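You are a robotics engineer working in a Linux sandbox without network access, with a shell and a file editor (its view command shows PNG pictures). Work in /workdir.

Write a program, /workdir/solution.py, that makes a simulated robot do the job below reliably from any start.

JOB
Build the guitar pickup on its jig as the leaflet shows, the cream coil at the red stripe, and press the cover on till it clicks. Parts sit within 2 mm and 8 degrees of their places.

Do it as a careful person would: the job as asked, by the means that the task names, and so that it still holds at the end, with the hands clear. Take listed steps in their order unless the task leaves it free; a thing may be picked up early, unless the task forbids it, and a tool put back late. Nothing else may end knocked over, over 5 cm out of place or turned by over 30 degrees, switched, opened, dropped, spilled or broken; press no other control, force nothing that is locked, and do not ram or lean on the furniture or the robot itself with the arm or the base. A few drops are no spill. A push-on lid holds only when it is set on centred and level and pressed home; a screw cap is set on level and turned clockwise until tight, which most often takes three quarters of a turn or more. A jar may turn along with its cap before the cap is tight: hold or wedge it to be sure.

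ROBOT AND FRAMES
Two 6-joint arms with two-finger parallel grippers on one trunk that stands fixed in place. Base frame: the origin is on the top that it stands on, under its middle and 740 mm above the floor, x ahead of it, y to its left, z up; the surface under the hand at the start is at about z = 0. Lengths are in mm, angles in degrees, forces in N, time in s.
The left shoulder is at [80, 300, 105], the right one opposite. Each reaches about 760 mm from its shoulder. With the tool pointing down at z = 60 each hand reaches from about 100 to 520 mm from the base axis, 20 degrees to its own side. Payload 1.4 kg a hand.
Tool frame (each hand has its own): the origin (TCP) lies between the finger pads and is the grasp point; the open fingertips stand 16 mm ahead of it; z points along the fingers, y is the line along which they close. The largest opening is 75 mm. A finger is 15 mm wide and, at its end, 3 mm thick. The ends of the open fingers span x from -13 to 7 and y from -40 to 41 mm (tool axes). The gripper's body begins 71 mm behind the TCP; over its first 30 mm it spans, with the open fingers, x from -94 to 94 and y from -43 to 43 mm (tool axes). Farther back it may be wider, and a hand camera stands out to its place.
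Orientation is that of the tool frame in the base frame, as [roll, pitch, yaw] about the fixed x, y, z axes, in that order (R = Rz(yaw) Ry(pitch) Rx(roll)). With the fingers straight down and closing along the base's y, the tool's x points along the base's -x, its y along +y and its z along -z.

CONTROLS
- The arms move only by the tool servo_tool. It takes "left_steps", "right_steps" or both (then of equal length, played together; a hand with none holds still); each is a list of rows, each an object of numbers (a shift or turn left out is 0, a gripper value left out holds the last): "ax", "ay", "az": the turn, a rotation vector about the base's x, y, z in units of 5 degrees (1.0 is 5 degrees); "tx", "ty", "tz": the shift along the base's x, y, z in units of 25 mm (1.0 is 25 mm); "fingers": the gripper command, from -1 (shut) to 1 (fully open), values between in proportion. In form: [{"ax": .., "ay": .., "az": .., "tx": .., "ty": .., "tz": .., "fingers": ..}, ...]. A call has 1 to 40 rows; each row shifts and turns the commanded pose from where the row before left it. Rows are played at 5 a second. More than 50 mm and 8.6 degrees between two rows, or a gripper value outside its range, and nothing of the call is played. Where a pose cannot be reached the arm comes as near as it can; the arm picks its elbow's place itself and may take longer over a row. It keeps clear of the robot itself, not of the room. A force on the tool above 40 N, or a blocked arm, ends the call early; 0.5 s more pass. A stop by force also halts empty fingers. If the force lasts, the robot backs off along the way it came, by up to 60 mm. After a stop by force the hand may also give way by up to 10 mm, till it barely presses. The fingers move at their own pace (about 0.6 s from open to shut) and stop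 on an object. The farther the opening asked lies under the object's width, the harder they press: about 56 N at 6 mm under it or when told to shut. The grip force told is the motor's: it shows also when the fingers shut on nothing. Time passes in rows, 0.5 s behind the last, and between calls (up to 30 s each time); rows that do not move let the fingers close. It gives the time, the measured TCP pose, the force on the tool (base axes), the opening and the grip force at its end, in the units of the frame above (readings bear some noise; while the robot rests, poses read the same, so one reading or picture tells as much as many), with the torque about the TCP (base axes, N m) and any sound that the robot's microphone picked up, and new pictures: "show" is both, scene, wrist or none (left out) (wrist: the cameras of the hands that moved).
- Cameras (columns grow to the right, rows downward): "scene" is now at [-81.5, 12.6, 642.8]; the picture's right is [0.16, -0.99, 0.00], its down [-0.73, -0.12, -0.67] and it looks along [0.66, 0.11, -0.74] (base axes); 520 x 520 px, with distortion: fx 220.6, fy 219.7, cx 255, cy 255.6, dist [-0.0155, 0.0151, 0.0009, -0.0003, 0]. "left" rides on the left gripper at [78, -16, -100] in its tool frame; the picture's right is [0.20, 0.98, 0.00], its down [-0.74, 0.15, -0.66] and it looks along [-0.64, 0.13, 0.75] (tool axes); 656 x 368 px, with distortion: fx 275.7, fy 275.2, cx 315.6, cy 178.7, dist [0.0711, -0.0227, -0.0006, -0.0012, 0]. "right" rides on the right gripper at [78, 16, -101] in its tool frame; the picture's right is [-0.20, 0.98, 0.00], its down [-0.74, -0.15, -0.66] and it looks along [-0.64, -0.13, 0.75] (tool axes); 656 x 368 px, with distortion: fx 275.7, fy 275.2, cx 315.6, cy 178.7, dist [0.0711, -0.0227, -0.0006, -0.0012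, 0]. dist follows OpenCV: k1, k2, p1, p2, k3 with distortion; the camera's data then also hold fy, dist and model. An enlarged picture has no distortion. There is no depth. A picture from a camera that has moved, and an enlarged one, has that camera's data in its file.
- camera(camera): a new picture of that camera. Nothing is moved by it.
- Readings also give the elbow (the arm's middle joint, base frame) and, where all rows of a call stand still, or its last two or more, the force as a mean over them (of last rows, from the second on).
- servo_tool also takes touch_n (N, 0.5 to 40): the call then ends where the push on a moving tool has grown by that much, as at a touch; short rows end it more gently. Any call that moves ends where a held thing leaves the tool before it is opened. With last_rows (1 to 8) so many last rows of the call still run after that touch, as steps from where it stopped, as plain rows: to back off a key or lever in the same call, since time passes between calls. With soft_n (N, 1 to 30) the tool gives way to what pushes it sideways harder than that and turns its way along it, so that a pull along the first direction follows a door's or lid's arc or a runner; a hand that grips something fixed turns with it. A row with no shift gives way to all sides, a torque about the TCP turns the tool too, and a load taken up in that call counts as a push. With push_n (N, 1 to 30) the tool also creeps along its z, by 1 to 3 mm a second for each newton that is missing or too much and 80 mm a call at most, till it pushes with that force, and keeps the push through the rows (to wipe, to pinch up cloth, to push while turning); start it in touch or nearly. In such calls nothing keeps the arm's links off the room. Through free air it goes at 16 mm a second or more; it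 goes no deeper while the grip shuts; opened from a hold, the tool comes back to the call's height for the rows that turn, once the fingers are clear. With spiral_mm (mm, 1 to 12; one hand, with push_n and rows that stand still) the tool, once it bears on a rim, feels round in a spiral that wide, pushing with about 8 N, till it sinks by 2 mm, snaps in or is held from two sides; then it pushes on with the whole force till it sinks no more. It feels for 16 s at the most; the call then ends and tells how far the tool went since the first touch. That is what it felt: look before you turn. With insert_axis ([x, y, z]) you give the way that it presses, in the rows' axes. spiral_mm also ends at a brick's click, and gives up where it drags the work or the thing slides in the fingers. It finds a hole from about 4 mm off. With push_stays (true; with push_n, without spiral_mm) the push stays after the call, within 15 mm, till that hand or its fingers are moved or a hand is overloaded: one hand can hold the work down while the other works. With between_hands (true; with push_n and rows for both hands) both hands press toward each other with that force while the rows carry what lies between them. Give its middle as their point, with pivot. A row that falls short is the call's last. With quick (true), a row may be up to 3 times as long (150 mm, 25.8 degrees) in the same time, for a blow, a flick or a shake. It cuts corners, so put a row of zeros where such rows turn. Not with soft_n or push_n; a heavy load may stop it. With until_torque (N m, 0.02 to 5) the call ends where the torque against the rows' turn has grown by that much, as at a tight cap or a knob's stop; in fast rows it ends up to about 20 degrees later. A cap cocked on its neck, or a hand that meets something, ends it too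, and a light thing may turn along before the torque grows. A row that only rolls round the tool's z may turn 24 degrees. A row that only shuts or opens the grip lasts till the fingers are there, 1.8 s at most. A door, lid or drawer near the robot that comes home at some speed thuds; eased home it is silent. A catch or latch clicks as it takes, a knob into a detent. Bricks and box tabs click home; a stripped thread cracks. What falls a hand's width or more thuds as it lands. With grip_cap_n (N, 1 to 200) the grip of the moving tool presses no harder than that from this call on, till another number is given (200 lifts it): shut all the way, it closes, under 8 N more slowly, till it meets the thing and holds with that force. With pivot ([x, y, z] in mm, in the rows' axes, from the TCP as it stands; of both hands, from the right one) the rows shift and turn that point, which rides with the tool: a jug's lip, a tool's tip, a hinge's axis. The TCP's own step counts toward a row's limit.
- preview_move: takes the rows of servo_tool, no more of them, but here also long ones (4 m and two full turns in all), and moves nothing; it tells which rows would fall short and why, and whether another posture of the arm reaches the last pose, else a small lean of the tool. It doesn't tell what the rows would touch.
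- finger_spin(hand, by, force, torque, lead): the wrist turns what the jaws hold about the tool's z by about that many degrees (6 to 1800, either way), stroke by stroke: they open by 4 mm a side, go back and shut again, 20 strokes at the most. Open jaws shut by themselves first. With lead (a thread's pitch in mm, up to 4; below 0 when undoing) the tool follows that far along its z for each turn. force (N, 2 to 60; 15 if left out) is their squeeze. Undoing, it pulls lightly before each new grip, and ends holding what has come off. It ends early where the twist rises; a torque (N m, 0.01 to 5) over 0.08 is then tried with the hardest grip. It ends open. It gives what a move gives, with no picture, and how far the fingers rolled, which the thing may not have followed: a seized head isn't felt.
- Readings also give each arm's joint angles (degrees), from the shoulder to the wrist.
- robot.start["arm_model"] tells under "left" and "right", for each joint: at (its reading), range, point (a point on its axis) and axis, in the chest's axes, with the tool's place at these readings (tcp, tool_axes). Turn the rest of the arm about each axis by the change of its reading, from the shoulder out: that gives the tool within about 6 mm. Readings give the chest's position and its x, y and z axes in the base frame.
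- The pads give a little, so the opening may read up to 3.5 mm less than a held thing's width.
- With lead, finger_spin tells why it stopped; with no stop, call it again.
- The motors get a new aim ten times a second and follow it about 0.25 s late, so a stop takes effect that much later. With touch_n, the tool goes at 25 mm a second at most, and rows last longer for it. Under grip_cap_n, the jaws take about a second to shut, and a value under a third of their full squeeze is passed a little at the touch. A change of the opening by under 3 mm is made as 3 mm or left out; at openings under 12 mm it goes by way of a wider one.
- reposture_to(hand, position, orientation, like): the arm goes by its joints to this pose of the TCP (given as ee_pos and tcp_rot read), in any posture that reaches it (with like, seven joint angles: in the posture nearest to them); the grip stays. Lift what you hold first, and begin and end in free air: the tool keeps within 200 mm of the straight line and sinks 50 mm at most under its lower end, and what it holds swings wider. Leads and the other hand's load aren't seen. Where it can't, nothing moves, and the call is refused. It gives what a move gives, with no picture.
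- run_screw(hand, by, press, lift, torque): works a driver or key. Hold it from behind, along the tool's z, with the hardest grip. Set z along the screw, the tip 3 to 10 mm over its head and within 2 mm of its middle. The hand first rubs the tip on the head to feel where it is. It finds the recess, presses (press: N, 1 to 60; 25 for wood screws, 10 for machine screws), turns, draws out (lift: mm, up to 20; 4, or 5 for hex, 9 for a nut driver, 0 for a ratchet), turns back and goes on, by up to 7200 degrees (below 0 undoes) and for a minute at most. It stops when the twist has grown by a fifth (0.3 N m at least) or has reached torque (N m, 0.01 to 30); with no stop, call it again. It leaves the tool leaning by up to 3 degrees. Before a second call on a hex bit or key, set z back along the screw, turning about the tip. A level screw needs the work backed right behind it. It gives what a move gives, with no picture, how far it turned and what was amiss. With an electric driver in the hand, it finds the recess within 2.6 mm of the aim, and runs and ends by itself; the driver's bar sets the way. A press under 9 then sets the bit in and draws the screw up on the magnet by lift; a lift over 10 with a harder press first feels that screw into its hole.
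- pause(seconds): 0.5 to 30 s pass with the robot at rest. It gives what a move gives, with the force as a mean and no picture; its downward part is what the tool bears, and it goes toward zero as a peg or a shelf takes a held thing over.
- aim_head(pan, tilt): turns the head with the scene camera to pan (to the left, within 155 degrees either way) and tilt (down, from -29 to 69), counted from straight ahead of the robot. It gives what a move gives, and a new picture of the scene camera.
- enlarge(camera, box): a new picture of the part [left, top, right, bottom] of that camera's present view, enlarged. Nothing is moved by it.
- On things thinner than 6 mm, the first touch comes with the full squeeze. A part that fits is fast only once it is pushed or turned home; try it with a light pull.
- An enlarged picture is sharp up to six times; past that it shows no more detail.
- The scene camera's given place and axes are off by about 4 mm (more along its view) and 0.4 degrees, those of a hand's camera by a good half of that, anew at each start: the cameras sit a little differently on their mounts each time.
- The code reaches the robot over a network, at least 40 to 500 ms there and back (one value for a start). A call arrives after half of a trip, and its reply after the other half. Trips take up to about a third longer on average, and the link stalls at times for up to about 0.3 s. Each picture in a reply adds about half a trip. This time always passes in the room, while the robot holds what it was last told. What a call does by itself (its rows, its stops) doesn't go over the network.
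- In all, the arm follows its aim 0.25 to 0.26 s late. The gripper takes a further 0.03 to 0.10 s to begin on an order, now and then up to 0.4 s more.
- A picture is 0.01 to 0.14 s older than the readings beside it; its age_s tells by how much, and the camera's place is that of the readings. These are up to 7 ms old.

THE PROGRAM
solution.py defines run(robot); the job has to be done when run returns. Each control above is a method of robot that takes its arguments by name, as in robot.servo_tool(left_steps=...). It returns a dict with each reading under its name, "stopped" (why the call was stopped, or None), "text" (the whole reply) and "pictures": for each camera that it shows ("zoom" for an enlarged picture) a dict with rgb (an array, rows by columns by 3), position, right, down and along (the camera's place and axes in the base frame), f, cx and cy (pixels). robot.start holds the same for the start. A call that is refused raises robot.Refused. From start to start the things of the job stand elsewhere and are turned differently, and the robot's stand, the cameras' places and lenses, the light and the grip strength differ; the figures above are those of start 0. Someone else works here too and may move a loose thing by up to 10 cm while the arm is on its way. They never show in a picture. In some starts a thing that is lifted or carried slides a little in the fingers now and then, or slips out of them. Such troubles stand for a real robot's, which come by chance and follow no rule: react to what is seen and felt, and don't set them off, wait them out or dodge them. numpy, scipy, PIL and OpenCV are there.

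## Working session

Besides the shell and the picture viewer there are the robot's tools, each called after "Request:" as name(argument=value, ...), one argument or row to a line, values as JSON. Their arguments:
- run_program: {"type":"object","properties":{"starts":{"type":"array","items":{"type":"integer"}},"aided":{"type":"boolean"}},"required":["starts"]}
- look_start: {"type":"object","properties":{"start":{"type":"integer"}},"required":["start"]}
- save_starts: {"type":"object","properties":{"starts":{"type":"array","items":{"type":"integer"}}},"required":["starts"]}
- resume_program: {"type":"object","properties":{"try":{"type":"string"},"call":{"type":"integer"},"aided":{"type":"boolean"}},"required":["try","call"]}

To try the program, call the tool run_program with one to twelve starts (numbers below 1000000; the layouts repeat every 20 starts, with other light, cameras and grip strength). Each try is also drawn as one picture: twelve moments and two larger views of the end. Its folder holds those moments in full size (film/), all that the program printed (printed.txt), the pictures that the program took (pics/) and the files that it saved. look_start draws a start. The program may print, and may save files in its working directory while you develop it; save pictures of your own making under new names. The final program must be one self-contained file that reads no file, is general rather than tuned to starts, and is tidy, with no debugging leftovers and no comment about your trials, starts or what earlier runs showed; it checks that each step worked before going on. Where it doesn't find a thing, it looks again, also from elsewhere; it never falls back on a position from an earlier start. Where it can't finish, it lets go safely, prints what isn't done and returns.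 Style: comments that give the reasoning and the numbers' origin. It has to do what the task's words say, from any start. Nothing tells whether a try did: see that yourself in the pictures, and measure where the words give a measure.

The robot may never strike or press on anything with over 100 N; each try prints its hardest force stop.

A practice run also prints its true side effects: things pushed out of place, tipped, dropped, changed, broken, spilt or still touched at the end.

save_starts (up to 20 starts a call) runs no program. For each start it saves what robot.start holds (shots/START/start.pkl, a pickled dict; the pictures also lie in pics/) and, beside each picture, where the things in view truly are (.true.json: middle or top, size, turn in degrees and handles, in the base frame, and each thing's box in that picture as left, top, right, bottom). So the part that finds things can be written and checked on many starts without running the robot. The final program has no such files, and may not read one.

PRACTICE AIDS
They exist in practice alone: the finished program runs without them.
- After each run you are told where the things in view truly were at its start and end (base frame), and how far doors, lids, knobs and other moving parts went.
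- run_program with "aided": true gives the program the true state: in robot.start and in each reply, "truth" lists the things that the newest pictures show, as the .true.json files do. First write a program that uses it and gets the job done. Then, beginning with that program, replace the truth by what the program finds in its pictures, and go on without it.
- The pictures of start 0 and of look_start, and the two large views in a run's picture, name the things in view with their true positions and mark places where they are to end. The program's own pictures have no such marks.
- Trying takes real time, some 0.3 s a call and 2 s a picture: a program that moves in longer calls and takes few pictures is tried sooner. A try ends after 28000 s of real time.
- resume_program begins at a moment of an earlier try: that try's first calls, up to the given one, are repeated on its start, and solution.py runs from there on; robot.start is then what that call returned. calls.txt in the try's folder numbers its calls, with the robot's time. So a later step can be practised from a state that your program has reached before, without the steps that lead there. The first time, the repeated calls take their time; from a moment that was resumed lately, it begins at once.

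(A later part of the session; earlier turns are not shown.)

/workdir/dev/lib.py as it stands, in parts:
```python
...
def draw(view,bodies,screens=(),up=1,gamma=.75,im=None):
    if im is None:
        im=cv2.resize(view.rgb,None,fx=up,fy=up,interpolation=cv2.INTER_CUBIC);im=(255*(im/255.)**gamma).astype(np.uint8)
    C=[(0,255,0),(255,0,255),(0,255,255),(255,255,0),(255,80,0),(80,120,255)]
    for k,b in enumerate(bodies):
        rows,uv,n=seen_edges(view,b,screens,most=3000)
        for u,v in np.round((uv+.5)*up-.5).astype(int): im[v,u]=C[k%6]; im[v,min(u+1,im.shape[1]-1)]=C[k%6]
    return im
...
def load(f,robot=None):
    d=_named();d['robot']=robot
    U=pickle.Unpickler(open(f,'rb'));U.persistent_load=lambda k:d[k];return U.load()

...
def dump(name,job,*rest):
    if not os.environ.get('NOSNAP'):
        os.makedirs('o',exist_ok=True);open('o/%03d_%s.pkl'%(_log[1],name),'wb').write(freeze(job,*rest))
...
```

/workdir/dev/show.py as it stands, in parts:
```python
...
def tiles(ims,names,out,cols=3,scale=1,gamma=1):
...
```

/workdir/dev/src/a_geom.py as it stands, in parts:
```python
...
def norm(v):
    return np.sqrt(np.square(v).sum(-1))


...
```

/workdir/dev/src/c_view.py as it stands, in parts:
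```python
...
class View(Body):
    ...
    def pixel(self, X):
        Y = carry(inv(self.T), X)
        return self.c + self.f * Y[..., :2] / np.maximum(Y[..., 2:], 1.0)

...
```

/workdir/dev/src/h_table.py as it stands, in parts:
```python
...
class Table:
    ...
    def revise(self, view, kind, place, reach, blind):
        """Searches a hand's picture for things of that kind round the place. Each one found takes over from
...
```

```bash
cd /workdir; sed -n 1,300p dev/src/i_job.py
```

```text
# ---------------------------------------------------------------- the work

SAFE = 72.0     # travelling height of the hand's lowest point: the finished pickup stands 51 mm high
PARKED = np.array([-75.0, 0, 100, 80, 90, 0])   # folded, and swung outward
# The joints that may take up an error, the finest first: the wrist's have short levers and little play.
TEAMS = ([YAW], [PITCH], [PITCH, YAW], [PITCH, YAW, ROLL], [ELBOW, PITCH, YAW, ROLL], [BASE, PITCH, YAW, ROLL],
         [BASE, ELBOW, PITCH, YAW, ROLL])


class Impasse(Exception):
    """There is no way to go on."""


class Course:
    """A frame that rides on the tool and the frame in the room that it is to meet, both from poses().

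    span is the lever with which an error in yaw counts, 0 for a round thing."""

    def __init__(self, arm, poses, span):
        self.arm, self.poses, self.span = arm, poses, span

    def height(self):
        link, goal = self.poses()
        return (self.arm.T @ link)[2, 3] - goal[2, 3]

    def rise(self):
        link, goal = self.poses()
        q = self.arm.q + self.arm.bias
        end = self.arm.solve(goal @ inv(link), q)
        return self.arm.rise(q if end is None else end, link)

    def crossing(self, height):
        """The true joint angles at which the way down passes that height over the goal."""
        link, goal = self.poses()
        q, v = self.arm.q + self.arm.bias, self.rise()
        for _ in range(3):
            q = q - v * ((self.arm.chain(q)[0] @ link)[2, 3] - goal[2, 3] - height)
        return q

    def go(self, height, **how):
        """A short way is left to the shoulder alone: it mends the shoulder's own slip, along the same arc."""
        dq = self.crossing(height) - self.arm.q - self.arm.bias
        if abs(self.height() - height) < 3.5 and not dq[ELBOW]:
            dq[PITCH] = 0
        self.arm.nudge(dq, together=True, **how)

    def correction(self, aim, play, slant):
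        """(miss, joint steps that mend it). The miss is 1 at play mm aside or slant degrees of tilt."""
        link, goal = self.poses()
        T, J = self.arm.chain(self.crossing(aim))
        J = np.r_[J[:3] + np.radians(cross(J[3:].T, T[:3, :3] @ link[:3, 3])).T, J[3:]]
        along = J @ self.rise()
        W = np.array([1 / play, 1 / play, 0, 1 / slant, 1 / slant, np.radians(self.span) / play])
        e = offset(goal, T @ link)
        if not self.span:
            e[3:] = np.degrees(cross((T @ link)[:3, 2], goal[:3, 2]))
        A, b = W[:, None] * (J - np.outer(along, J[2]) / along[2]), W * e
        for team in TEAMS:
            dq = np.zeros(6)
            dq[team] = np.linalg.solve(A[:, team].T @ A[:, team] + 0.01 * np.eye(len(team)), A[:, team].T @ b)
            left = b - A @ dq
            if norm(left[[0, 1, 5]]) < 0.55 and norm(left[3:5]) < 0.85:
                break
        miss = max(norm(b[[0, 1, 5]]), norm(b[3:5]))
        log('   error', e[[0, 1, 3, 4, 5]], 'h %.1f miss %.2f' % (self.height(), miss))  #D
        return miss, np.where(np.abs(dq) * norm(A.T) > 0.15, dq, 0)


class Job:
    def __init__(self, robot):
        self.robot, self.table = robot, Table()
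        self.arms = [Arm(robot, hand) for hand in ("left", "right")]
        self.view, self.screens, self.stale, self.failed, self.astray = None, [], True, [], None

    # ------------------------------------------------------------ looking

    def survey(self, lacking=None):
        """Maps the table with the scene camera, from another head pose if the first doesn't show it."""
        for arm in self.arms:
            self.park(arm)
        for pan, tilt in ((0, 60), (12, 52), (-12, 66)):
            wide = View(self.robot.aim_head(pan=pan, tilt=tilt)["pictures"]["scene"])
            top = overhead([View(self.robot.enlarge(camera="scene", box=box)["pictures"]["zoom"])
                            for box in tiles_of(wide)])
            dump('survey', self, wide, top)  #D
            if self.table.map(wide, top, lacking):
                self.stale = False
                return
        raise Impasse("the jig and the two boards are not in sight")

    def look(self, arm, points=None, least=0, near=(), sought=None):
        """Takes a picture round the points, or a wide one, and corrects the held part, the arm and the
        near things by it. A sought thing, whose place is less sure, is searched for in it."""
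        view = self.view = arm.picture(points, least)
        shown = [thing for thing in self.table.things() if view.shows(thing)]
        screens = self.screens = [(body, 0.7) for body in arm.fingers + [arm.palm]] + [(thing, 0.2) for thing in shown]
        state = freeze(self, arm, view, near, sought)  #D
        if arm.held:
            self.look_in_hand(arm, view, screens)
        marks = [thing for thing in shown if thing.steady] + list(near)
        # A board's corner alone leaves the distance open; the size of big parts settles it.
        extras = [thing for thing in shown if points is None and thing.carrier is None and thing not in marks
                  and thing.kind in (BASEPLATE, BOBBIN, COVER) and view.sees(thing.p)][:3]
        free = {thing: thing.cov for thing in list(near) + extras}
        priors, cov = {body: body.T for body in [arm, *shown, *near]}, arm.J @ arm.doubt @ arm.J.T
        for wider in (1, 6, None):
            if wider is None:
                snap(view, marks, screens, state, fit)  #D
                raise Trouble("the jig or a board is not where it was")
            fit = seek(view, arm, wider * cov, marks + extras, screens, free)
            # A true fit confirms 0.6 to 0.9 of the fixtures' edges.
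            if sum(fit.count[thing] * (fit.share[thing] - 0.42) for thing in marks if thing.steady) > -4:
                break
            log('   POOR', shares(fit))  #D
            for body, T in priors.items():
                body.T = T
        if sought:
            prior = sought.T
            seek(view, sought, sought.cov + spread(1.5, 0.5), [sought], screens)
            fit = Fit({arm: cov, sought: sought.cov} | free, [(view, body, screens) for body in marks + [sought]],
                      (4, 3, 2.5, 2), priors | {sought: prior})
        before = arm.bias  #D
        arm.trust(fit.cov[arm])
        log('   look', least, 'dbias', arm.bias - before, shares(fit), 'sd', np.sqrt(np.diag(fit.cov[arm]))[:3])  #D
        if points is None: log('   bias', arm.hand, arm.q.round(), arm.bias)  #D
        snap(view, list(fit.count) + ([arm.held] if arm.held else []), screens, state, fit)  #D
        for thing in extras:
            thing.T = priors[thing]
        if points is None:   # a wide picture can mistake edges that lie 2 mm apart
            arm.doubt += np.eye(6) * 0.25 ** 2
        return fit

    def look_in_hand(self, arm, view, screens):
        """Fits the held part close to where it was taken; where that fits worse than before, it has slid."""
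        part, R = arm.held, both(arm.T[:3, :3])
        tight, loose = (R @ np.diag(np.square(sd)) @ R.T
                        for sd in ([0.2, 0.15, 0.25, 1.0, 1.5, 1.0], [2.0, 0.3, 3.0, 2.0, 9.0, 2.0]))
        fit = Fit({part: tight}, [(view, part, screens)], priors={part: arm.T @ arm.taken})
        share, link = fit.share[part], part.link
        log('   held', offset(part.link, arm.taken), round(share, 2), int(fit.count[part]))  #D
        if share < 0.8 * part.share:
            fit = seek(view, part, loose, [part], screens)
            log('   slid?', offset(part.link, arm.taken), round(fit.share[part], 2), int(fit.count[part]))  #D
            if fit.share[part] > share + (0.2 if part.kind is POLE else 0.08):
                log('   SLID')  #D
                arm.taken, part.share = part.link, fit.share[part]
            else:
                part.link = link

    def refine(self, arm, part):
        """Takes a close picture of the part; tells whether a big one is in it about where it was thought."""
        before = part.T
        fit = self.look(arm, part.p + circle(part.shape.radius + 14, 0), 280, sought=None if part.kind is POLE else part)
        if fit.share[part] > 0.55:
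            part.checked, part.sure = True, 1.0
            log('  found', nm(part), offset(part.T, before), round(fit.share[part], 2))  #D
        else:
            part.T = before
        return fit.share[part] > 0.55

    def confirm(self, arm, part):
        """Finds the part anew with the camera of the hand that hovers over it, and the big parts beside it,
        which the fingers have to pass. One that isn't there is struck off the map."""
        self.look(arm)
        for other in self.table.neighbours(part):
            if other.kind is not POLE and not other.checked and self.view.sees(other.p, 30):
                self.refine(arm, other)
        if self.refine(arm, part):
            return True
        before = part.T  #D
        dump('inspect', self, arm, part)  #D
        seen = self.table.revise(self.view, part.kind, part.p, 25, arm.fingers + [arm.palm])
        log('  revised', part in seen, offset(part.T, before), [(p.colour, round(p.sure, 2), round(getattr(p, 'value', 0), 2)) for p in seen])  #D
        snap(self.view, seen, ())  #D
        if part not in seen:
            self.table.strike(part)
        return part in seen

    def locate(self, part, seat):
        """Fits the part to the last picture: in the seat, or else standing out of it or tipped. Tells whether
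        it is there in one of these ways."""
        screens = [screen for screen in self.screens if screen[0] is not part]
        if part.kind is POLE:
            starts = [(raised(seat.T, h), spread(0.15, 0.7, 1, 0.8)) for h in (0, 2.5, 5, 7.5, 10, 12.5)]
        else:
            tips = [(k * roll, 0, 0) for roll in (8, 18) for k in SIGNS] + [(0, k * pitch, 0) for pitch in (3, 7) for k in SIGNS]
            starts = [(seat.T, spread(0.5, 0.7, 1, 0.3))]
            for T in (seat.T @ pose(turn(tip)) for tip in tips):
                sunk = part.shape.corners[:, 2].min() - (part.shape.corners @ T[2, :3]).min()
                starts.append((raised(T, sunk), spread(1.2, 5, 2, 1)))
        results = []
        for part.T, cov in starts:
            share = Fit({part: cov}, [(self.view, part, screens)], (5, 4, 3, 2.5, 2)).share[part]
            log('     locate', offset(part.T, seat.T), round(share, 2))  #D
            # A part that is askew has more ways to fit by chance.
            results.append((share + 0.07 * (not results), share, part.T))
        _, share, part.T = max(results, key=lambda result: result[0])
        part.cov = spread(0.7, 2, 1.5, 0.5)
        snap(self.view, [part], self.screens)  #D
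        log('  PLACED', offset(part.T, seat.T), round(share, 2))  #D
        if part.kind is POLE and (seat.holds(part) or share < 0.55):
            # Of a seated pole little more shows than of the hole's own rim, so its colour has to tell.
            part.T = seat.T
            return filling(self.view, seat, screens) == seat.colour
        return share > 0.5 and colour_of(self.view, part, screens) == seat.colour

    def inspect(self, seat):
        """Looks at the pickup from above for a part that has gone astray, and may have fallen on it or into place."""
        arm = self.hover(seat.T[:3, 3])
        if arm is None:
            return
        self.look(arm, None, 0, seat.supports())
        self.look(arm, carry(self.table.fixtures[0].T, rect(130, 90, 40)), 200, seat.supports())
        dump('astray', self, arm, seat)  #D
        for like in self.table.open_seats(seat.name):
            part = Thing(seat.kind, like.T)
            part.colour, part.checked = seat.colour, True
            if self.locate(part, like):
                self.table.loose = [other for other in self.table.loose
                                    if other.kind is not part.kind or norm(other.p - part.p) > 10] + [part]
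                self.table.accept(part, like)
                return
        self.table.revise(self.view, seat.kind, seat.T[:3, 3], 50, arm.fingers + [arm.palm])

    def sweep(self, seat, cells):
        """Searches these squares with the hands' cameras."""
        for cell in cells:
            arm = self.hover(cell)
            if arm:
                self.look(arm)
                self.look(arm, cell + circle(70, 0), 300)
                dump('sweep', self, arm, cell)  #D
                seen = self.table.revise(self.view, seat.kind, cell, 55, arm.fingers + [arm.palm])
                log('SWEEP', cell, [(p.colour, p.p, round(p.sure, 2)) for p in seen])  #D
                if any(seat.takes(part) for part in seen):
                    return False
        return True

    # ------------------------------------------------------------ moving

    def outline(self, arm, opening=None):
        """Points on the hand and on what it holds, in tool axes."""
        X = hand_points(max(arm.opening, opening or 0))[0]
        return np.r_[X, carry(arm.held.link, arm.held.shape.corners)] if arm.held else X

    def lifted(self, arm, q, X):
        """These joint angles, with the hand raised till its lowest point is at the travelling height."""
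        for _ in range(12):
            lack = SAFE - carry(arm.chain(q)[0], X)[:, 2].min()
            if lack < 1:
                break
            q = q + min(lack, 15) * arm.rise(q)
        return q

    def travel(self, arm, goal, opening=None, then=()):
        """Goes up and over, to the travelling height above these true joint angles. Where the leaflet or the
        robot is in the way, the arm folds for the swing."""
        for other in self.arms:
            if other is not arm and not then:
                self.park(other)
        X = self.outline(arm, opening)
        a, b = self.lifted(arm, arm.q + arm.bias, X), self.lifted(arm, goal, X)

        def room(q):
            return min(clearance(carry(arm.chain(q)[0], X), self.table.walls).min(), arm.room(q))

        for fold in (0, 0.3, 0.6, 1):
            c, d = (q + fold * (PARKED - q) * [0, 1, 1, 1, 0, 0] for q in (a, b))
            over = [self.lifted(arm, q, X) for q in np.linspace(c, d, 9)]
            if min(room(q) for q in over) > min(11, room(a) - 1, room(b) - 1):
                break
        if fold: log('FOLDED', fold)  #D
        arm.follow([a] + over[::2] + [b, *then], opening)

    def park(self, arm):
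        """Folds the arm and swings it outward, out of the scene camera's and the other arm's way."""
        if np.abs(arm.q - PARKED).max() > 10:
            self.travel(arm, np.r_[arm.q[BASE], PARKED[1:]], then=[PARKED])

    def hover(self, place):
        """Brings the nearest hand that gets there over the place, open, for a look. Gives its arm, or None."""
        X = hand_points(OPEN)[0]
        for arm in sorted(self.arms, key=lambda arm: norm(arm.points[BASE] - place)):
            out = (place - arm.points[BASE]) * [1, 1, 0]
            for lean, back in ((0, 0), (15, 20), (-20, -15), (25, 60), (-30, -40)):
                T = pose(tool_down(np.degrees(np.arctan2(out[1], out[0])), lean),
                         place * [1, 1, 0] - back * unit(out) + (SAFE + TIP + 4) * EZ)
                q = arm.posture(T)
                if q is not None and q[ELBOW] > 14 and min(arm.room(q), clearance(carry(T, X), self.table.walls).min()) > 11:
                    self.travel(arm, q, OPEN)
                    return arm
        return None

    def steer(self, course, hover, aim, play, slant, look):
        """Brings the course's way down true, hover mm over its goal. The readings guide the joints, but
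        only a picture ends it. Gives up where a big miss does not shrink."""
        arm, blind, misses = course.arm, 1, []
        for _ in range(40):
            miss, dq = course.correction(aim, play, slant)
            height = course.height()
```

```bash
cd /workdir; sed -n 301,600p dev/src/i_job.py; cat dev/src/j_run.py; cat dev/lib.py dev/dev_solution.py
```

```text
            placed = -1.5 < height - hover < 3.5
            if blind and (miss * play < 2.5 and placed or blind > 2):
                look()
                blind = 0
                continue
            if miss < 1 and placed:
                return True
            misses.append(miss * play)
            if len(misses) > 4 and min(misses[-4:]) > max(5, 0.7 * misses[-5]):
                break
            blind += 1
            # The elbow raises or lowers the hand by 5 mm a degree, so it needs room underneath.
            room = 6 if dq[ELBOW] or miss * play > 4 else 0
            if height < hover - 1.5 + room / 2 or miss < 1:
                course.go(hover + 0.5 + room)
            else:
                climb = hover + 0.5 + room - height - arm.J[2] @ dq
                arm.nudge(dq + course.rise() * climb * (not -2.5 - room < climb < 1.5))
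        return False

    def settle(self, course, height, within):
        """Goes to that height. The shoulder sticks and slips by 1.5 mm, so a long way is aimed short."""
        band = course.arm.band.copy()
        for _ in range(6):
            left = course.height() - height
            if abs(left) < within:
                return
            course.go(height + (1.6 - within) * (left > 4), pace=0.6)
        course.arm.band = band   # something bears, which is no friction to be learned

    def bear_down(self, course):
        """Goes down slowly, aiming 3.5 mm under the goal, till the part bears on something."""
        for k in range(4):
            before = course.height()
            course.go(-3.5, pace=0.4, learn=False)
            if course.height() < -0.3 or k and before - course.height() < 0.4:
                break

    # ------------------------------------------------------------ taking and placing

    def take(self, part, grip):
        """Closes the hand, which hovers over the part, on it."""
        arm = grip.arm
        part.cov = spread(0.7, 0.5 if lies_flat(part.T) else 1.5, 1.0, 0.15 if lies_flat(part.T) else 0.5)
        course = Course(arm, lambda: (TIPS, part.T @ grip.link @ TIPS), 25)

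        def look(least=280):
            return self.look(arm, np.r_[part.corners(), carry(part.T @ grip.link, [TIP * EZ])], least, [part])

        def watch():
            fit = look()
            if fit.count[part] > 15 and fit.share[part] < 0.25:
                raise Trouble("the part is no longer there")

        depth = part.corners()[:, 2].max() - course.poses()[1][2, 3]
        for _ in range(3):
            if not self.steer(course, depth + 7, 0, 0.9, 2.5, watch):
                raise Trouble("the hand does not come over the part")
            self.settle(course, 0, grip.slack)
            watch()
            self.settle(course, 0, grip.slack + 0.3)
            if course.correction(0, 2.5, 6)[0] < 1 and course.height() < grip.slack + 1:
                break
            log('AGAIN')  #D
            course.go(depth + 8)
        else:
            raise Trouble("the fingers do not come down round the part")
        arm.grip(0)
        log('  closed', arm.opening, grip.width)  #D
        # The pads give, so that the opening reads 1 to 2 mm under the width.
        if not max(1.5, grip.width - 3.5) < arm.opening < grip.width + 1.5:
            arm.grip(grip.opening)
            raise Trouble("the fingers have not closed on the part")
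        part.T = arm.T @ grip.settled(part, inv(arm.T) @ part.T)
        part.cov = spread(0.4, 1.0, 1.0, 0.2)
        part.share, part.origin = look(200).share[part], part.T
        part.ride(arm)
        arm.held, arm.taken, arm.width = part, part.link, arm.opening
        log('  link', offset(part.link, inv(grip.link)), round(part.share, 2))  #D

    def bring(self, arm, goals, leniences):
        """Carries the held part over the best of the goals, and gives that."""
        part = arm.held
        for lenience in leniences:
            best = best_place(arm, part.kind, inv(part.link), arm.width + 1, goals, self.table.bodies(), lenience)
            if best:
                break
        else:
            raise Trouble("there is no way to set the part down")
        if lenience: log('LENIENT', lenience)  #D
        _, goal, alike = best
        arm.taken = part.link = part.link @ inv(alike)
        self.travel(arm, arm.posture(goal @ inv(part.link)))
        return goal

    def release(self, arm):
        """Opens the fingers 2.5 mm to each side of the part and draws them up clear of it."""
        part, arm.held = arm.held, None
        part.ride(None)
        arm.grip(min(OPEN, arm.width + 6.5))
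        if arm.adrift:
            arm.resync()
        arm.nudge(22 * arm.rise(arm.q + arm.bias, TIPS), pace=1.2, together=True)

    def set_aside(self, arm):
        part = arm.held
        goal = self.bring(arm, self.table.spare_places(part) + [(part.origin, 12)], (0, 1, 3, 50))
        log('ASIDE', goal[:3, 3], goal[2, :3])  #D
        self.look(arm)
        course = Course(arm, lambda: (part.link, goal), 0 if part.kind is POLE else 15)
        self.steer(course, 12, 0, 2.0, 3.0, lambda: self.look(arm))
        self.settle(course, 0.3, 1.0)
        self.release(arm)
        part.T, part.cov, part.checked = pose(levelled(goal[:3, :3]), part.p), spread(4, 1.5, 5, 2), False
        part.T = (Relief(self.table.resting([part])).landings(part, part.p + EZ) + [part.T])[0]

    def place(self, arm, seat):
        """Sets the held part into its seat. One that comes to lie askew stays a loose part."""
        part = arm.held
        drop = self.bring(arm, seat.goals(), (0, 0.8, 1.6))[2, 3] - seat.T[2, 3]
        foot = at(z=part.shape.corners[:, 2].min())
        course = Course(arm, lambda: (part.link @ foot, seat.T @ foot), 0 if part.kind is POLE else part.kind.half[0])
        near = seat.supports()
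        self.look(arm, None, 0, near)
        if part.kind is BOBBIN:
            part.colour = colour_of(self.view, part, self.screens)
            if part.colour != seat.colour:
                raise Trouble("this is the other coil")

        def look():
            return self.look(arm, np.r_[part.corners(), carry(seat.parent.part.T, rect(84, 36, 0))], 200, near)

        for _ in range(3):
            if not self.steer(course, seat.hover, seat.aim, seat.play, 2.0 if part.kind is POLE else 1.3, look):
                raise Trouble("the part does not come over its place")
            if drop:
                self.settle(course, drop, 1.3)
            else:
                self.bear_down(course)
            arm.doubt += np.eye(6) * 0.15 ** 2
            look()
            course.correction(drop, 1, 1)  #D
            if course.height() < seat.caught:
                break
            log('NOT IN')  #D
            course.go(seat.hover + 1)
        else:
            raise Trouble("the part does not go in")
        clicked = part.kind is COVER and self.press(arm)
        self.release(arm)
        arm.grip(OPEN)   # narrow fingers can hide the part
        part.T = seat.T
        look()
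        dump('placed', self, arm, part, seat)  #D
        if not self.locate(part, seat):
            raise Trouble("the part is not to be seen in its place")
        self.table.accept(part, seat)

    def press(self, arm):
        """Presses the held cover down, ever harder, till it clicks; a push fit takes 24 N at the most."""
        arm.heard, arm.adrift = [], True
        for force in (10, 20, 30):
            arm.play([arm.aim] * 8, push_n=force, push_stays=True)
            if any("snap" in sound or "click" in sound for sound in arm.heard):
                return True
        return False

    # ------------------------------------------------------------ the whole job

    def source(self, seat):
        """The parts that may be for this seat. Where there are none, it looks ever harder."""
        board, jig = self.table.board_of(seat.kind).p, seat.T[:3, 3]
        while not (parts := self.table.candidates(seat)):
            log('SEARCH', seat.searches)  #D
            seat.searches += 1
            if seat.searches in (1, 3, 5):
                self.table.empty = self.table.empty if seat.searches < 5 else []
                self.survey(seat.kind if seat.searches > 1 else None)
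            elif seat.searches in (2, 4):
                cells = cells_round(board, 1) if seat.searches == 2 else cells_round(jig, 1) + cells_round(board, 2)[9:]
                seat.searches -= not self.sweep(seat, cells)
            else:
                raise Impasse("no %s is to be found" % seat.name)
        return parts

    def choose(self, seat):
        """(part, grip, whether it goes straight to the seat) for the next move; no grip asks for a closer look.

        What has fallen on the jig comes first. Where no grip serves both for taking and for placing, the
        part is only set aside in a better pose; where none takes it, its nearest neighbour is."""
        parts = self.table.intruders()[:1] or self.source(seat)
        options = [(part, True, 0) for part in parts if seat.takes(part)]
        options += [(part, False, 0) for part in parts + self.table.neighbours(parts[0])]
        for part, direct, lenience in options + [(part, False, by) for by in (0.8, 1.8) for part in parts]:
            goals = seat.goals() if direct else self.table.spare_places(part)
            grip = plan(self.arms, part, goals, self.table.bodies(), self.failed, lenience)
            if grip or not (direct or part.checked):
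                return part, grip, direct
        raise Trouble("no grip takes the " + seat.name)

    def fill(self, seat):
        """One move toward filling the seat."""
        part, grip, direct = self.choose(seat)
        before = part.T
        if grip:
            arm = grip.arm
            log('grip', nm(part), part.p, part.T[2, :3], direct, arm.hand, 'cost %.1f' % grip.cost, grip.width, grip.opening, 'tool', (part.T @ grip.link)[:3, 1:3].T.ravel())  #D
            # A leaning hand sees the part only from back along its own axis.
            T = part.T @ grip.link
            q = arm.posture(T @ at(z=-60)) if angle(T[:3, 2], -EZ) > 12 else None
            self.failed.append(T)
            self.travel(arm, arm.posture(T) if q is None or arm.room(q) < 10 else q, grip.opening)
            self.failed.pop()
        elif not (arm := self.hover(part.p)):
            return self.table.strike(part)
        if not grip: log('NO GRIP; inspecting', part.p)  #D
        if not self.confirm(arm, part) or self.table.accept(part, seat) or not grip or direct and part.colour != seat.colour:
            return
        T = part.T @ grip.link
        if norm(offset(part.T, before)[3:]) > 8 or pose_cost(arm, T, grip.opening, self.table.bodies(), grip.lenience + 0.4) is None:
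            log('REPLAN')  #D
            return
        self.failed.append(T)
        self.take(part, grip)
        self.failed.pop()
        self.astray = seat
        if direct:
            self.place(arm, seat)
        else:
            self.set_aside(arm)
        self.astray = None

    def recover(self):
        """After trouble: sets down what a hand still holds, maps the table anew, and looks for a lost part on the jig."""
        for arm in self.arms:
            if arm.held and arm.holds():
                self.set_aside(arm)
            elif arm.held:
                self.table.loose.remove(arm.held)
                arm.held, self.table.empty = None, []
        if self.stale:
            self.survey()
        if self.astray:
            self.astray.searches = 1
            self.inspect(self.astray)
            self.astray = None

    def build(self):
        for arm in self.arms:
            arm.calibrate()
        self.recover()
        while seat := next((seat for seat in self.table.seats if not seat.part), None):
            log('==', self.table.seats.index(seat), seat.name, 'try', seat.tries, 'call', self.robot.n, 't', self.robot.t, 'cpu %d' % time.process_time())  #D
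            save(self, 's%d_%d.pkl' % (self.table.seats.index(seat), seat.tries), self.robot)  #D
            seat.tries += 1
            if seat.tries > 20:
                raise Impasse("the %s does not go into its place" % seat.name)
            try:
                self.recover()
                if not seat.part:
                    self.fill(seat)
            except Trouble as trouble:
                log('TROUBLE', trouble, 'call', self.robot.n)  #D
                self.stale = True

    def finish(self):
        """Sets down what is still held and folds both arms away."""
        for arm in self.arms * 3:
            try:
                if arm.held and arm.holds():
                    self.set_aside(arm)
                arm.held = None
                self.park(arm)
            except Trouble:
                continue
def run(robot):
    robot = Counting(robot)  #D
    job = Job(robot)
    try:
        job.build()
    except Impasse as why:
        print("Stopped: %s." % why)
    job.finish()
    missing = [seat.name for seat in job.table.seats if not seat.part]
    log('END', missing, robot.t, 'cpu %d' % time.process_time(), 'MB', __import__('resource').getrusage(0).ru_maxrss // 1024)  #D
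    print("Not done: " + ", ".join(missing) if missing else "The pickup is built.")
import glob,os,pickle,json,time,sys
os.environ.setdefault('OMP_NUM_THREADS','1');os.environ.setdefault('OPENBLAS_NUM_THREADS','1')
_d=os.path.dirname(os.path.abspath(__file__))
for _f in sorted(glob.glob(_d+'/src/*.py')): exec(compile(open(_f).read(),_f,'exec'))
cv2.setNumThreads(1)
np.set_printoptions(precision=2,suppress=True,linewidth=170)
sys.path.insert(0,_d)
from show import tiles
def loadpic(f):
    p=json.load(open(f[:-4]+'.json'));p['rgb']=cv2.imread(f)[...,::-1];return p
def draw(view,bodies,screens=(),up=1,gamma=.75,im=None):
    if im is None:
        im=cv2.resize(view.rgb,None,fx=up,fy=up,interpolation=cv2.INTER_CUBIC);im=(255*(im/255.)**gamma).astype(np.uint8)
    C=[(0,255,0),(255,0,255),(0,255,255),(255,255,0),(255,80,0),(80,120,255)]
    for k,b in enumerate(bodies):
        rows,uv,n=seen_edges(view,b,screens,most=3000)
        for u,v in np.round((uv+.5)*up-.5).astype(int): im[v,u]=C[k%6]; im[v,min(u+1,im.shape[1]-1)]=C[k%6]
    return im
def rd(S,h): return pose(Rotation.from_euler('xyz',S[h+'_tcp_rot'],degrees=True).as_matrix(),S[h+'_ee_pos'])
_log=[None,0]
def log(*a):
    if _log[0] is None: _log[0]=open('log.txt','w')
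    print(*a,file=_log[0],flush=True)
def shares(fit): return ' '.join('%s %.2f/%d'%(nm(b),fit.share[b],n) for b,n in fit.count.items() if n>=1)
def nm(b): return [k for k,v in globals().items() if isinstance(v,Kind) and v is getattr(b,'kind',0)][0].lower() if hasattr(b,'kind') else 'finger'
def freeze(job,*rest):
    import io;f=io.BytesIO();save((job,)+rest,f,job.robot);return f.getvalue()
def snap(view,bodies,screens,state=None,fit=None):
    if not os.environ.get('NOSNAP'):
        os.makedirs('o',exist_ok=True);_log[1]+=1
        cv2.imwrite('o/%03d.jpg'%_log[1],draw(view,bodies,screens)[...,::-1],[1,92]);log('      snap',_log[1])
        if state and (sum(fit.share[b]*n for b,n in fit.count.items())<.5*sum(fit.count.values())) and len(glob.glob('o/*.pkl'))<70: open('o/%03d.pkl'%_log[1],'wb').write(state)
def from_truth(start,jig_xy):
    L=json.load(open(glob.glob(f'/workdir/runs/00[34]_start{start}/truth.json')[0]));out=[Thing(JIG,at(*jig_xy,0,-90),steady=True),Thing(POLE_BOARD,at(jig_xy[0]+5,jig_xy[1]-205,0,-90),steady=True)]
    for t in L:
        n=t['name'];c=t['centre']
        for key,kind in (('baseplate',BASEPLATE),('magnet',MAGNET),('spacer',SPACER),('bobbin',BOBBIN),('cover',COVER),('pole',POLE),('coil parts',COIL_BOARD)):
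            if key in n:
                T=at(*c,t['yaw'])
                if kind is POLE and t['tilt']>80: T=T@pose(turn([90,0,0]));T[2,3]=14.4 if c[2]>8 else 2.4
                if kind is COIL_BOARD: T[2,3]=0
                if kind is BOBBIN: T[2,3]=17.5 if c[2]>12 else 5.5
                out.append(Thing(kind,T,n.split()[0] if kind in(BOBBIN,POLE) else None,kind is COIL_BOARD))
    return out
LIMIT=1300
class Watchdog(BaseException): pass
class Counting:
    def __init__(s,r): s.t0=time.time();s.r=r;s.n=0;s.start=r.start;s.Refused=r.Refused;s.t=0
    def __getattr__(s,k):
        def f(**a):
            if s.n>1800 or time.time()-s.t0>LIMIT: raise Watchdog('WATCHDOG %d calls %d s'%(s.n,time.time()-s.t0))
            s.n+=1;r=getattr(s.r,k)(**a);s.t=r.get('t',s.t);s.last=r;return r
        return f
def _named():
    d={k:v for k,v in globals().items() if isinstance(v,(Kind,))}
    d.update({k+'.shape':v.shape for k,v in list(d.items())});d.update({'F%d'%k:f for k,f in enumerate(FINGERS)});d['PALM']=PALM;return d
def save(obj,f,robot):
    ids={id(v):k for k,v in _named().items()};ids[id(robot) if robot is not None else 0]="robot"
    P=pickle.Pickler(open(f,'wb') if isinstance(f,str) else f);P.persistent_id=lambda o:ids.get(id(o));P.dump(obj)
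def load(f,robot=None):
    d=_named();d['robot']=robot
    U=pickle.Unpickler(open(f,'rb'));U.persistent_load=lambda k:d[k];return U.load()

def _vget(s): return {k:v for k,v in s.__dict__.items() if k not in('image','maps')}
def _vset(s,d): s.__dict__.update(d);s.image=cv2.GaussianBlur(s.rgb.astype(np.float32),(0,0),.7)
View.__getstate__=_vget;View.__setstate__=_vset
def survey_data(s):
    d=pickle.load(open(glob.glob(f'/workdir/runs/02[34]_start{s}/survey.pkl')[0],'rb'))
    return View(d['scene']),[View(p) for p in d['tiles']],d['truth']
def dump(name,job,*rest):
    if not os.environ.get('NOSNAP'):
        os.makedirs('o',exist_ok=True);open('o/%03d_%s.pkl'%(_log[1],name),'wb').write(freeze(job,*rest))
Relief.__getstate__=lambda s:{'z':__import__('zlib').compress(s.heights.tobytes(),1),'shape':s.heights.shape}
def _rset(s,d): s.heights=d['heights'] if 'heights' in d else np.frombuffer(__import__('zlib').decompress(d['z']),np.float32).reshape(d['shape']).copy()
Relief.__setstate__=_rset
def note_band(arm,q,dq,brief,lead,learn):
    with open('bands.txt','a') as f: f.write(json.dumps([arm.hand,bool(learn),arm.held is not None]+[np.round(x,3).tolist() for x in(q,dq,brief*1.,lead,arm.q-q,arm.T[:3,3])])+'\n')
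import sys, signal; sys.path.insert(0,'/workdir/dev')
import lib
def run(robot):
    def bark(*a): raise lib.Watchdog('ALARM')
    try: signal.signal(signal.SIGALRM, bark); signal.alarm(lib.LIMIT+120)
    except Exception as e: lib.log('no alarm', e)
    try: lib.run(robot)
    except lib.Watchdog as w:
        import traceback; lib.log('WATCHDOG', w, traceback.format_exc()[-900:])
    except Exception:
        import traceback; lib.log('CRASH', traceback.format_exc()); raise
```

```bash
cd /workdir; ls runs/029*/v*.pkl | wc -l; cat > dev/t_pole.py <<'E'
import sys; sys.path.insert(0,'/workdir/dev')
import os; os.environ['NOSNAP']='1'
from lib import *
import lib
lib.log=lambda *a:print(*a) if os.environ.get('V') else 0
files=sys.argv[1:] or sorted(glob.glob('/workdir/runs/029*/v*.pkl'))
ims=[];names=[]
for f in files:
    job,arm,c,x,P=load(f);tb=job.table;v=job.view
    t0=time.time()
    near=[p for p in tb.loose if p.kind is POLE and norm(p.p-c)<10]
    part=near[0] if near else None
    seen=tb.revise(v,POLE,part.p if part else c,25,arm.fingers+[arm.palm])
    hit=[p for p in seen if norm(p.p-c)<6]
    s=f.split('/')[-2][9:]+'/'+f.split('/')[-1][1:3]
    false=[p for p in seen if min(norm(p.p-q[1]) for q in P)>5]
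    print(s,x['name'][:4],'tilt %3d yaw %4d'%(x['tilt'],x['yaw']),'map' if part else '---','|',*[('%s %.2f d'%(p.colour[:4],p.sure),(p.p-c).round(1),'tilt %.0f'%np.degrees(np.arccos(abs(p.T[2,2])))) for p in hit],'false',[(p.colour,round(p.sure,2)) for p in false],'%.1fs'%(time.time()-t0))
    im=draw(v,seen,());u,w=v.pixel(c).astype(int);im=np.pad(im,((120,120),(120,120),(0,0)))[max(w,0):max(w,0)+240,max(u,0):max(u,0)+240]
    raw=np.pad(draw(v,[],()),((120,120),(120,120),(0,0)))[max(w,0):max(w,0)+240,max(u,0):max(u,0)+240]
    ims.append((raw,im));names.append(s)
pickle.dump((ims,names),open('/tmp/poles.pkl','wb'))
E
python3 dev/t_pole.py; cat dev/show.py
```

```text
62
11/00 gold tilt  90 yaw  -90 map | ('gold 0.62 d', array([-1.3, -0.2,  0.4]), 'tilt 90') false [] 0.8s
11/01 gold tilt  90 yaw  -90 map | ('gold 0.62 d', array([-0.5,  0.2,  0.4]), 'tilt 90') false [] 0.7s
11/02 silv tilt  90 yaw   -4 map | false [] 0.8s
11/03 gold tilt  90 yaw  104 map | ('gold 0.66 d', array([ 0.5, -0.9,  0.4]), 'tilt 90') false [] 0.5s
11/04 gold tilt  90 yaw  -90 map | ('gold 0.62 d', array([-0.2, -0.4,  0.4]), 'tilt 90') false [] 0.7s
11/05 gold tilt  90 yaw  -90 map | ('gold 0.58 d', array([-0.2,  0.1,  0.4]), 'tilt 90') false [] 0.8s
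11/06 silv tilt  90 yaw   -4 map | false [] 0.5s
11/07 gold tilt  90 yaw  104 map | ('gold 0.57 d', array([ 1.2, -0.7,  0.4]), 'tilt 90') false [] 0.7s
11/08 gold tilt  90 yaw  -90 map | ('gold 0.49 d', array([-0. , -0.3,  0.4]), 'tilt 90') false [] 0.7s
11/09 gold tilt  90 yaw  -90 map | false [] 0.8s
11/10 silv tilt  90 yaw   -4 map | false [('silver', np.float64(0.57)), ('silver', np.float64(0.47))] 0.6s
11/11 silv tilt   0 yaw  -73 map | ('silv 0.60 d', array([ 0.1,  0.1, -0. ]), 'tilt 0') false [] 0.7s
11/12 silv tilt   0 yaw  -38 map | ('silv 0.59 d', array([ 0.3, -0.1, -0. ]), 'tilt 0') false [] 1.1s
11/13 silv tilt   0 yaw  114 map | ('silv 0.76 d', array([ 0.3, -0.1,  0. ]), 'tilt 0') false [] 0.8s
11/14 silv tilt   0 yaw  107 map | ('silv 0.56 d', array([0.4, 0. , 0. ]), 'tilt 0') false [] 0.6s
11/15 silv tilt   0 yaw  106 map | ('silv 0.69 d', array([0.6, 0. , 0. ]), 'tilt 0') false [] 0.9s
11/16 gold tilt  90 yaw  -90 map | ('gold 0.56 d', array([-0.3, -0.5,  0.4]), 'tilt 90') false [] 0.7s
11/17 gold tilt  90 yaw  -90 map | ('gold 0.56 d', array([-0.2,  0. ,  0.4]), 'tilt 90') false [] 0.9s
11/18 silv tilt  90 yaw   -4 map | false [] 0.5s
11/19 gold tilt  90 yaw  104 map | ('gold 0.56 d', array([ 0.7, -1.3,  0.4]), 'tilt 90') false [] 0.6s
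16/00 silv tilt  90 yaw -180 map | ('silv 0.49 d', array([-1.8, -0. ,  0.4]), 'tilt 90') false [] 1.3s
16/01 silv tilt  90 yaw -179 map | ('silv 0.50 d', array([-2.4, -0.3,  0.4]), 'tilt 90') false [] 1.3s
16/02 silv tilt  90 yaw -180 map | ('silv 0.45 d', array([-0.4, -0.1,  0.4]), 'tilt 90') false [] 0.9s
16/03 silv tilt  90 yaw -179 map | false [('silver', np.float64(0.51))] 0.5s
16/04 silv tilt  90 yaw -180 map | false [] 1.0s
16/05 silv tilt  90 yaw -179 map | false [] 0.6s
16/06 silv tilt   0 yaw   28 map | ('silv 0.69 d', array([0.4, 0.4, 0. ]), 'tilt 0') false [] 0.8s
16/07 silv tilt   0 yaw  -72 map | ('silv 0.62 d', array([0.2, 0. , 0. ]), 'tilt 0') false [] 0.8s
16/08 silv tilt   0 yaw  -45 map | ('silv 0.59 d', array([0.2, 0.2, 0. ]), 'tilt 0') false [] 0.7s
16/09 silv tilt   0 yaw  103 map | ('silv 0.62 d', array([0.9, 0.1, 0. ]), 'tilt 0') false [] 0.7s
16/10 silv tilt  90 yaw -180 map | ('silv 0.54 d', array([-0.1, -0. ,  0.4]), 'tilt 90') false [] 0.7s
16/11 silv tilt  90 yaw -179 map | ('silv 0.57 d', array([-0.6, -0.4,  0.4]), 'tilt 90') false [] 0.6s
19/00 gold tilt  90 yaw -164 map | ('gold 0.54 d', array([-0.1, -0.5,  0.4]), 'tilt 90') false [] 0.6s
19/01 gold tilt  27 yaw   83 map | ('gold 0.52 d', array([ 0.8, -0.8, -0.3]), 'tilt 27') false [] 0.7s
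19/02 gold tilt  90 yaw -164 map | ('gold 0.59 d', array([ 0.1, -0.5,  0.4]), 'tilt 90') false [] 0.7s
19/03 gold tilt  27 yaw   83 map | ('gold 0.55 d', array([ 0.8, -0.5, -0.2]), 'tilt 27') false [] 0.8s
19/04 gold tilt  90 yaw -164 map | ('gold 0.54 d', array([-0.1, -0.6,  0.4]), 'tilt 90') false [] 0.9s
19/05 gold tilt  27 yaw   83 map | ('gold 0.56 d', array([ 0.7, -0.6, -0.2]), 'tilt 27') false [] 0.9s
19/06 silv tilt   0 yaw  124 map | ('silv 0.59 d', array([-0.5,  0.6,  0. ]), 'tilt 0') false [] 0.9s
19/07 silv tilt   0 yaw -139 map | ('silv 0.71 d', array([0.3, 0.4, 0. ]), 'tilt 0') false [] 0.9s
19/08 silv tilt   0 yaw  134 map | ('silv 0.65 d', array([ 0.6, -0.6,  0. ]), 'tilt 0') false [] 0.7s
19/09 silv tilt   0 yaw    3 map | ('silv 0.76 d', array([ 0.3,  0.2, -0. ]), 'tilt 0') false [] 0.7s
19/10 silv tilt   0 yaw  -65 map | ('silv 0.65 d', array([-0.1, -0.6,  0. ]), 'tilt 0') false [] 0.7s
19/11 silv tilt   0 yaw -145 map | ('silv 0.64 d', array([ 1.1, -0.7, -0. ]), 'tilt 0') false [] 0.9s
19/12 gold tilt  90 yaw -164 map | ('gold 0.61 d', array([ 0.1, -0.4,  0.4]), 'tilt 90') false [] 0.8s
19/13 gold tilt  27 yaw   83 map | ('gold 0.49 d', array([ 0.8, -0.8, -0.3]), 'tilt 27') false [] 0.8s
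6/00 silv tilt  27 yaw -163 map | ('silv 0.49 d', array([ 0.2, -1.5, -0.2]), 'tilt 26') false [] 0.7s
6/01 silv tilt  90 yaw    0 map | ('silv 0.49 d', array([-0.6, -0.5,  0.4]), 'tilt 90') false [] 0.7s
6/02 gold tilt  90 yaw   -1 map | ('gold 0.54 d', array([ 0.3, -0.4,  0.4]), 'tilt 90') false [] 0.8s
6/03 silv tilt  27 yaw -163 map | ('silv 0.58 d', array([-3.2,  2.7, -0.2]), 'tilt 24') false [] 0.8s
6/04 silv tilt  90 yaw    0 map | false [] 0.5s
6/05 gold tilt  90 yaw   -1 map | ('gold 0.52 d', array([ 0.2, -0.4,  0.4]), 'tilt 90') false [] 0.6s
6/06 silv tilt  27 yaw -163 map | ('silv 0.52 d', array([ 0.6, -0.5, -0.3]), 'tilt 28') false [] 0.7s
6/07 silv tilt  90 yaw    0 map | false [] 0.6s
6/08 gold tilt  90 yaw   -1 map | ('gold 0.56 d', array([ 0.2, -0.3,  0.4]), 'tilt 90') false [] 0.6s
6/09 silv tilt   0 yaw    5 map | ('silv 0.51 d', array([ 0.4,  0.8, -0. ]), 'tilt 0') false [] 0.4s
6/10 silv tilt   0 yaw  -61 map | ('silv 0.50 d', array([ 0.1, -0. ,  0. ]), 'tilt 0') false [] 0.5s
6/11 silv tilt   0 yaw -113 map | ('silv 0.66 d', array([ 0.5, -0.2,  0. ]), 'tilt 0') false [] 0.7s
6/12 silv tilt   0 yaw   13 map | ('silv 0.66 d', array([ 0.6,  0. , -0. ]), 'tilt 0') false [] 0.9s
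6/13 silv tilt  27 yaw -163 map | ('silv 0.55 d', array([ 0.3, -1. , -0.2]), 'tilt 27') false [] 0.7s
6/14 silv tilt  90 yaw    0 map | ('silv 0.56 d', array([-0.3, -0.9,  0.4]), 'tilt 90') false [] 0.7s
6/15 gold tilt  90 yaw   -1 map | ('gold 0.59 d', array([ 0.3, -0.5,  0.4]), 'tilt 90') false [] 0.7s
import pickle,sys,numpy as np,cv2
def tiles(ims,names,out,cols=3,scale=1,gamma=1):
    ims=[cv2.resize(i,None,fx=scale,fy=scale,interpolation=cv2.INTER_AREA if scale<1 else cv2.INTER_CUBIC) for i in ims]
    h=max(i.shape[0] for i in ims);w=max(i.shape[1] for i in ims)
    o=np.zeros((h*((len(ims)+cols-1)//cols),w*cols,3),np.uint8)
    for k,i in enumerate(ims):
        i=(255*(i/255.)**gamma).astype(np.uint8).copy()
        if names: cv2.putText(i,str(names[k]),(3,12),0,.42,(255,255,0),1)
        o[k//cols*h:k//cols*h+i.shape[0],k%cols*w:k%cols*w+i.shape[1]]=i
    cv2.imwrite(out,o[...,::-1])
if __name__=='__main__':
    D=[d for d in pickle.load(open(sys.argv[1],'rb')) if 'pic' in d and any(d['name'].startswith(k) for k in sys.argv[2].split(','))]
    tiles([d['pic']['rgb'] for d in D],[d['name'] for d in D],sys.argv[3],int(sys.argv[4]),float(sys.argv[5]),float(sys.argv[6]) if len(sys.argv)>6 else 1)
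```

```bash
cd /workdir; rm -f /tmp/a.png; python3 - <<'E'
import pickle,sys;sys.path.insert(0,'dev')
from show import tiles
ims,names=pickle.load(open('/tmp/poles.pkl','rb'))
want='11/02 11/06 11/09 11/10 11/18 16/00 16/01 16/02 16/03 16/04 16/05 16/10 6/00 6/01 6/03 6/04 6/06 6/07 6/09 6/10 6/13 6/14 11/00 19/01'.split()
sel=[names.index(w) for w in want]
tiles([ims[k][0] for k in sel],[names[k] for k in sel],'/tmp/a.png',6,1)
E
```

```text
(no output)
```

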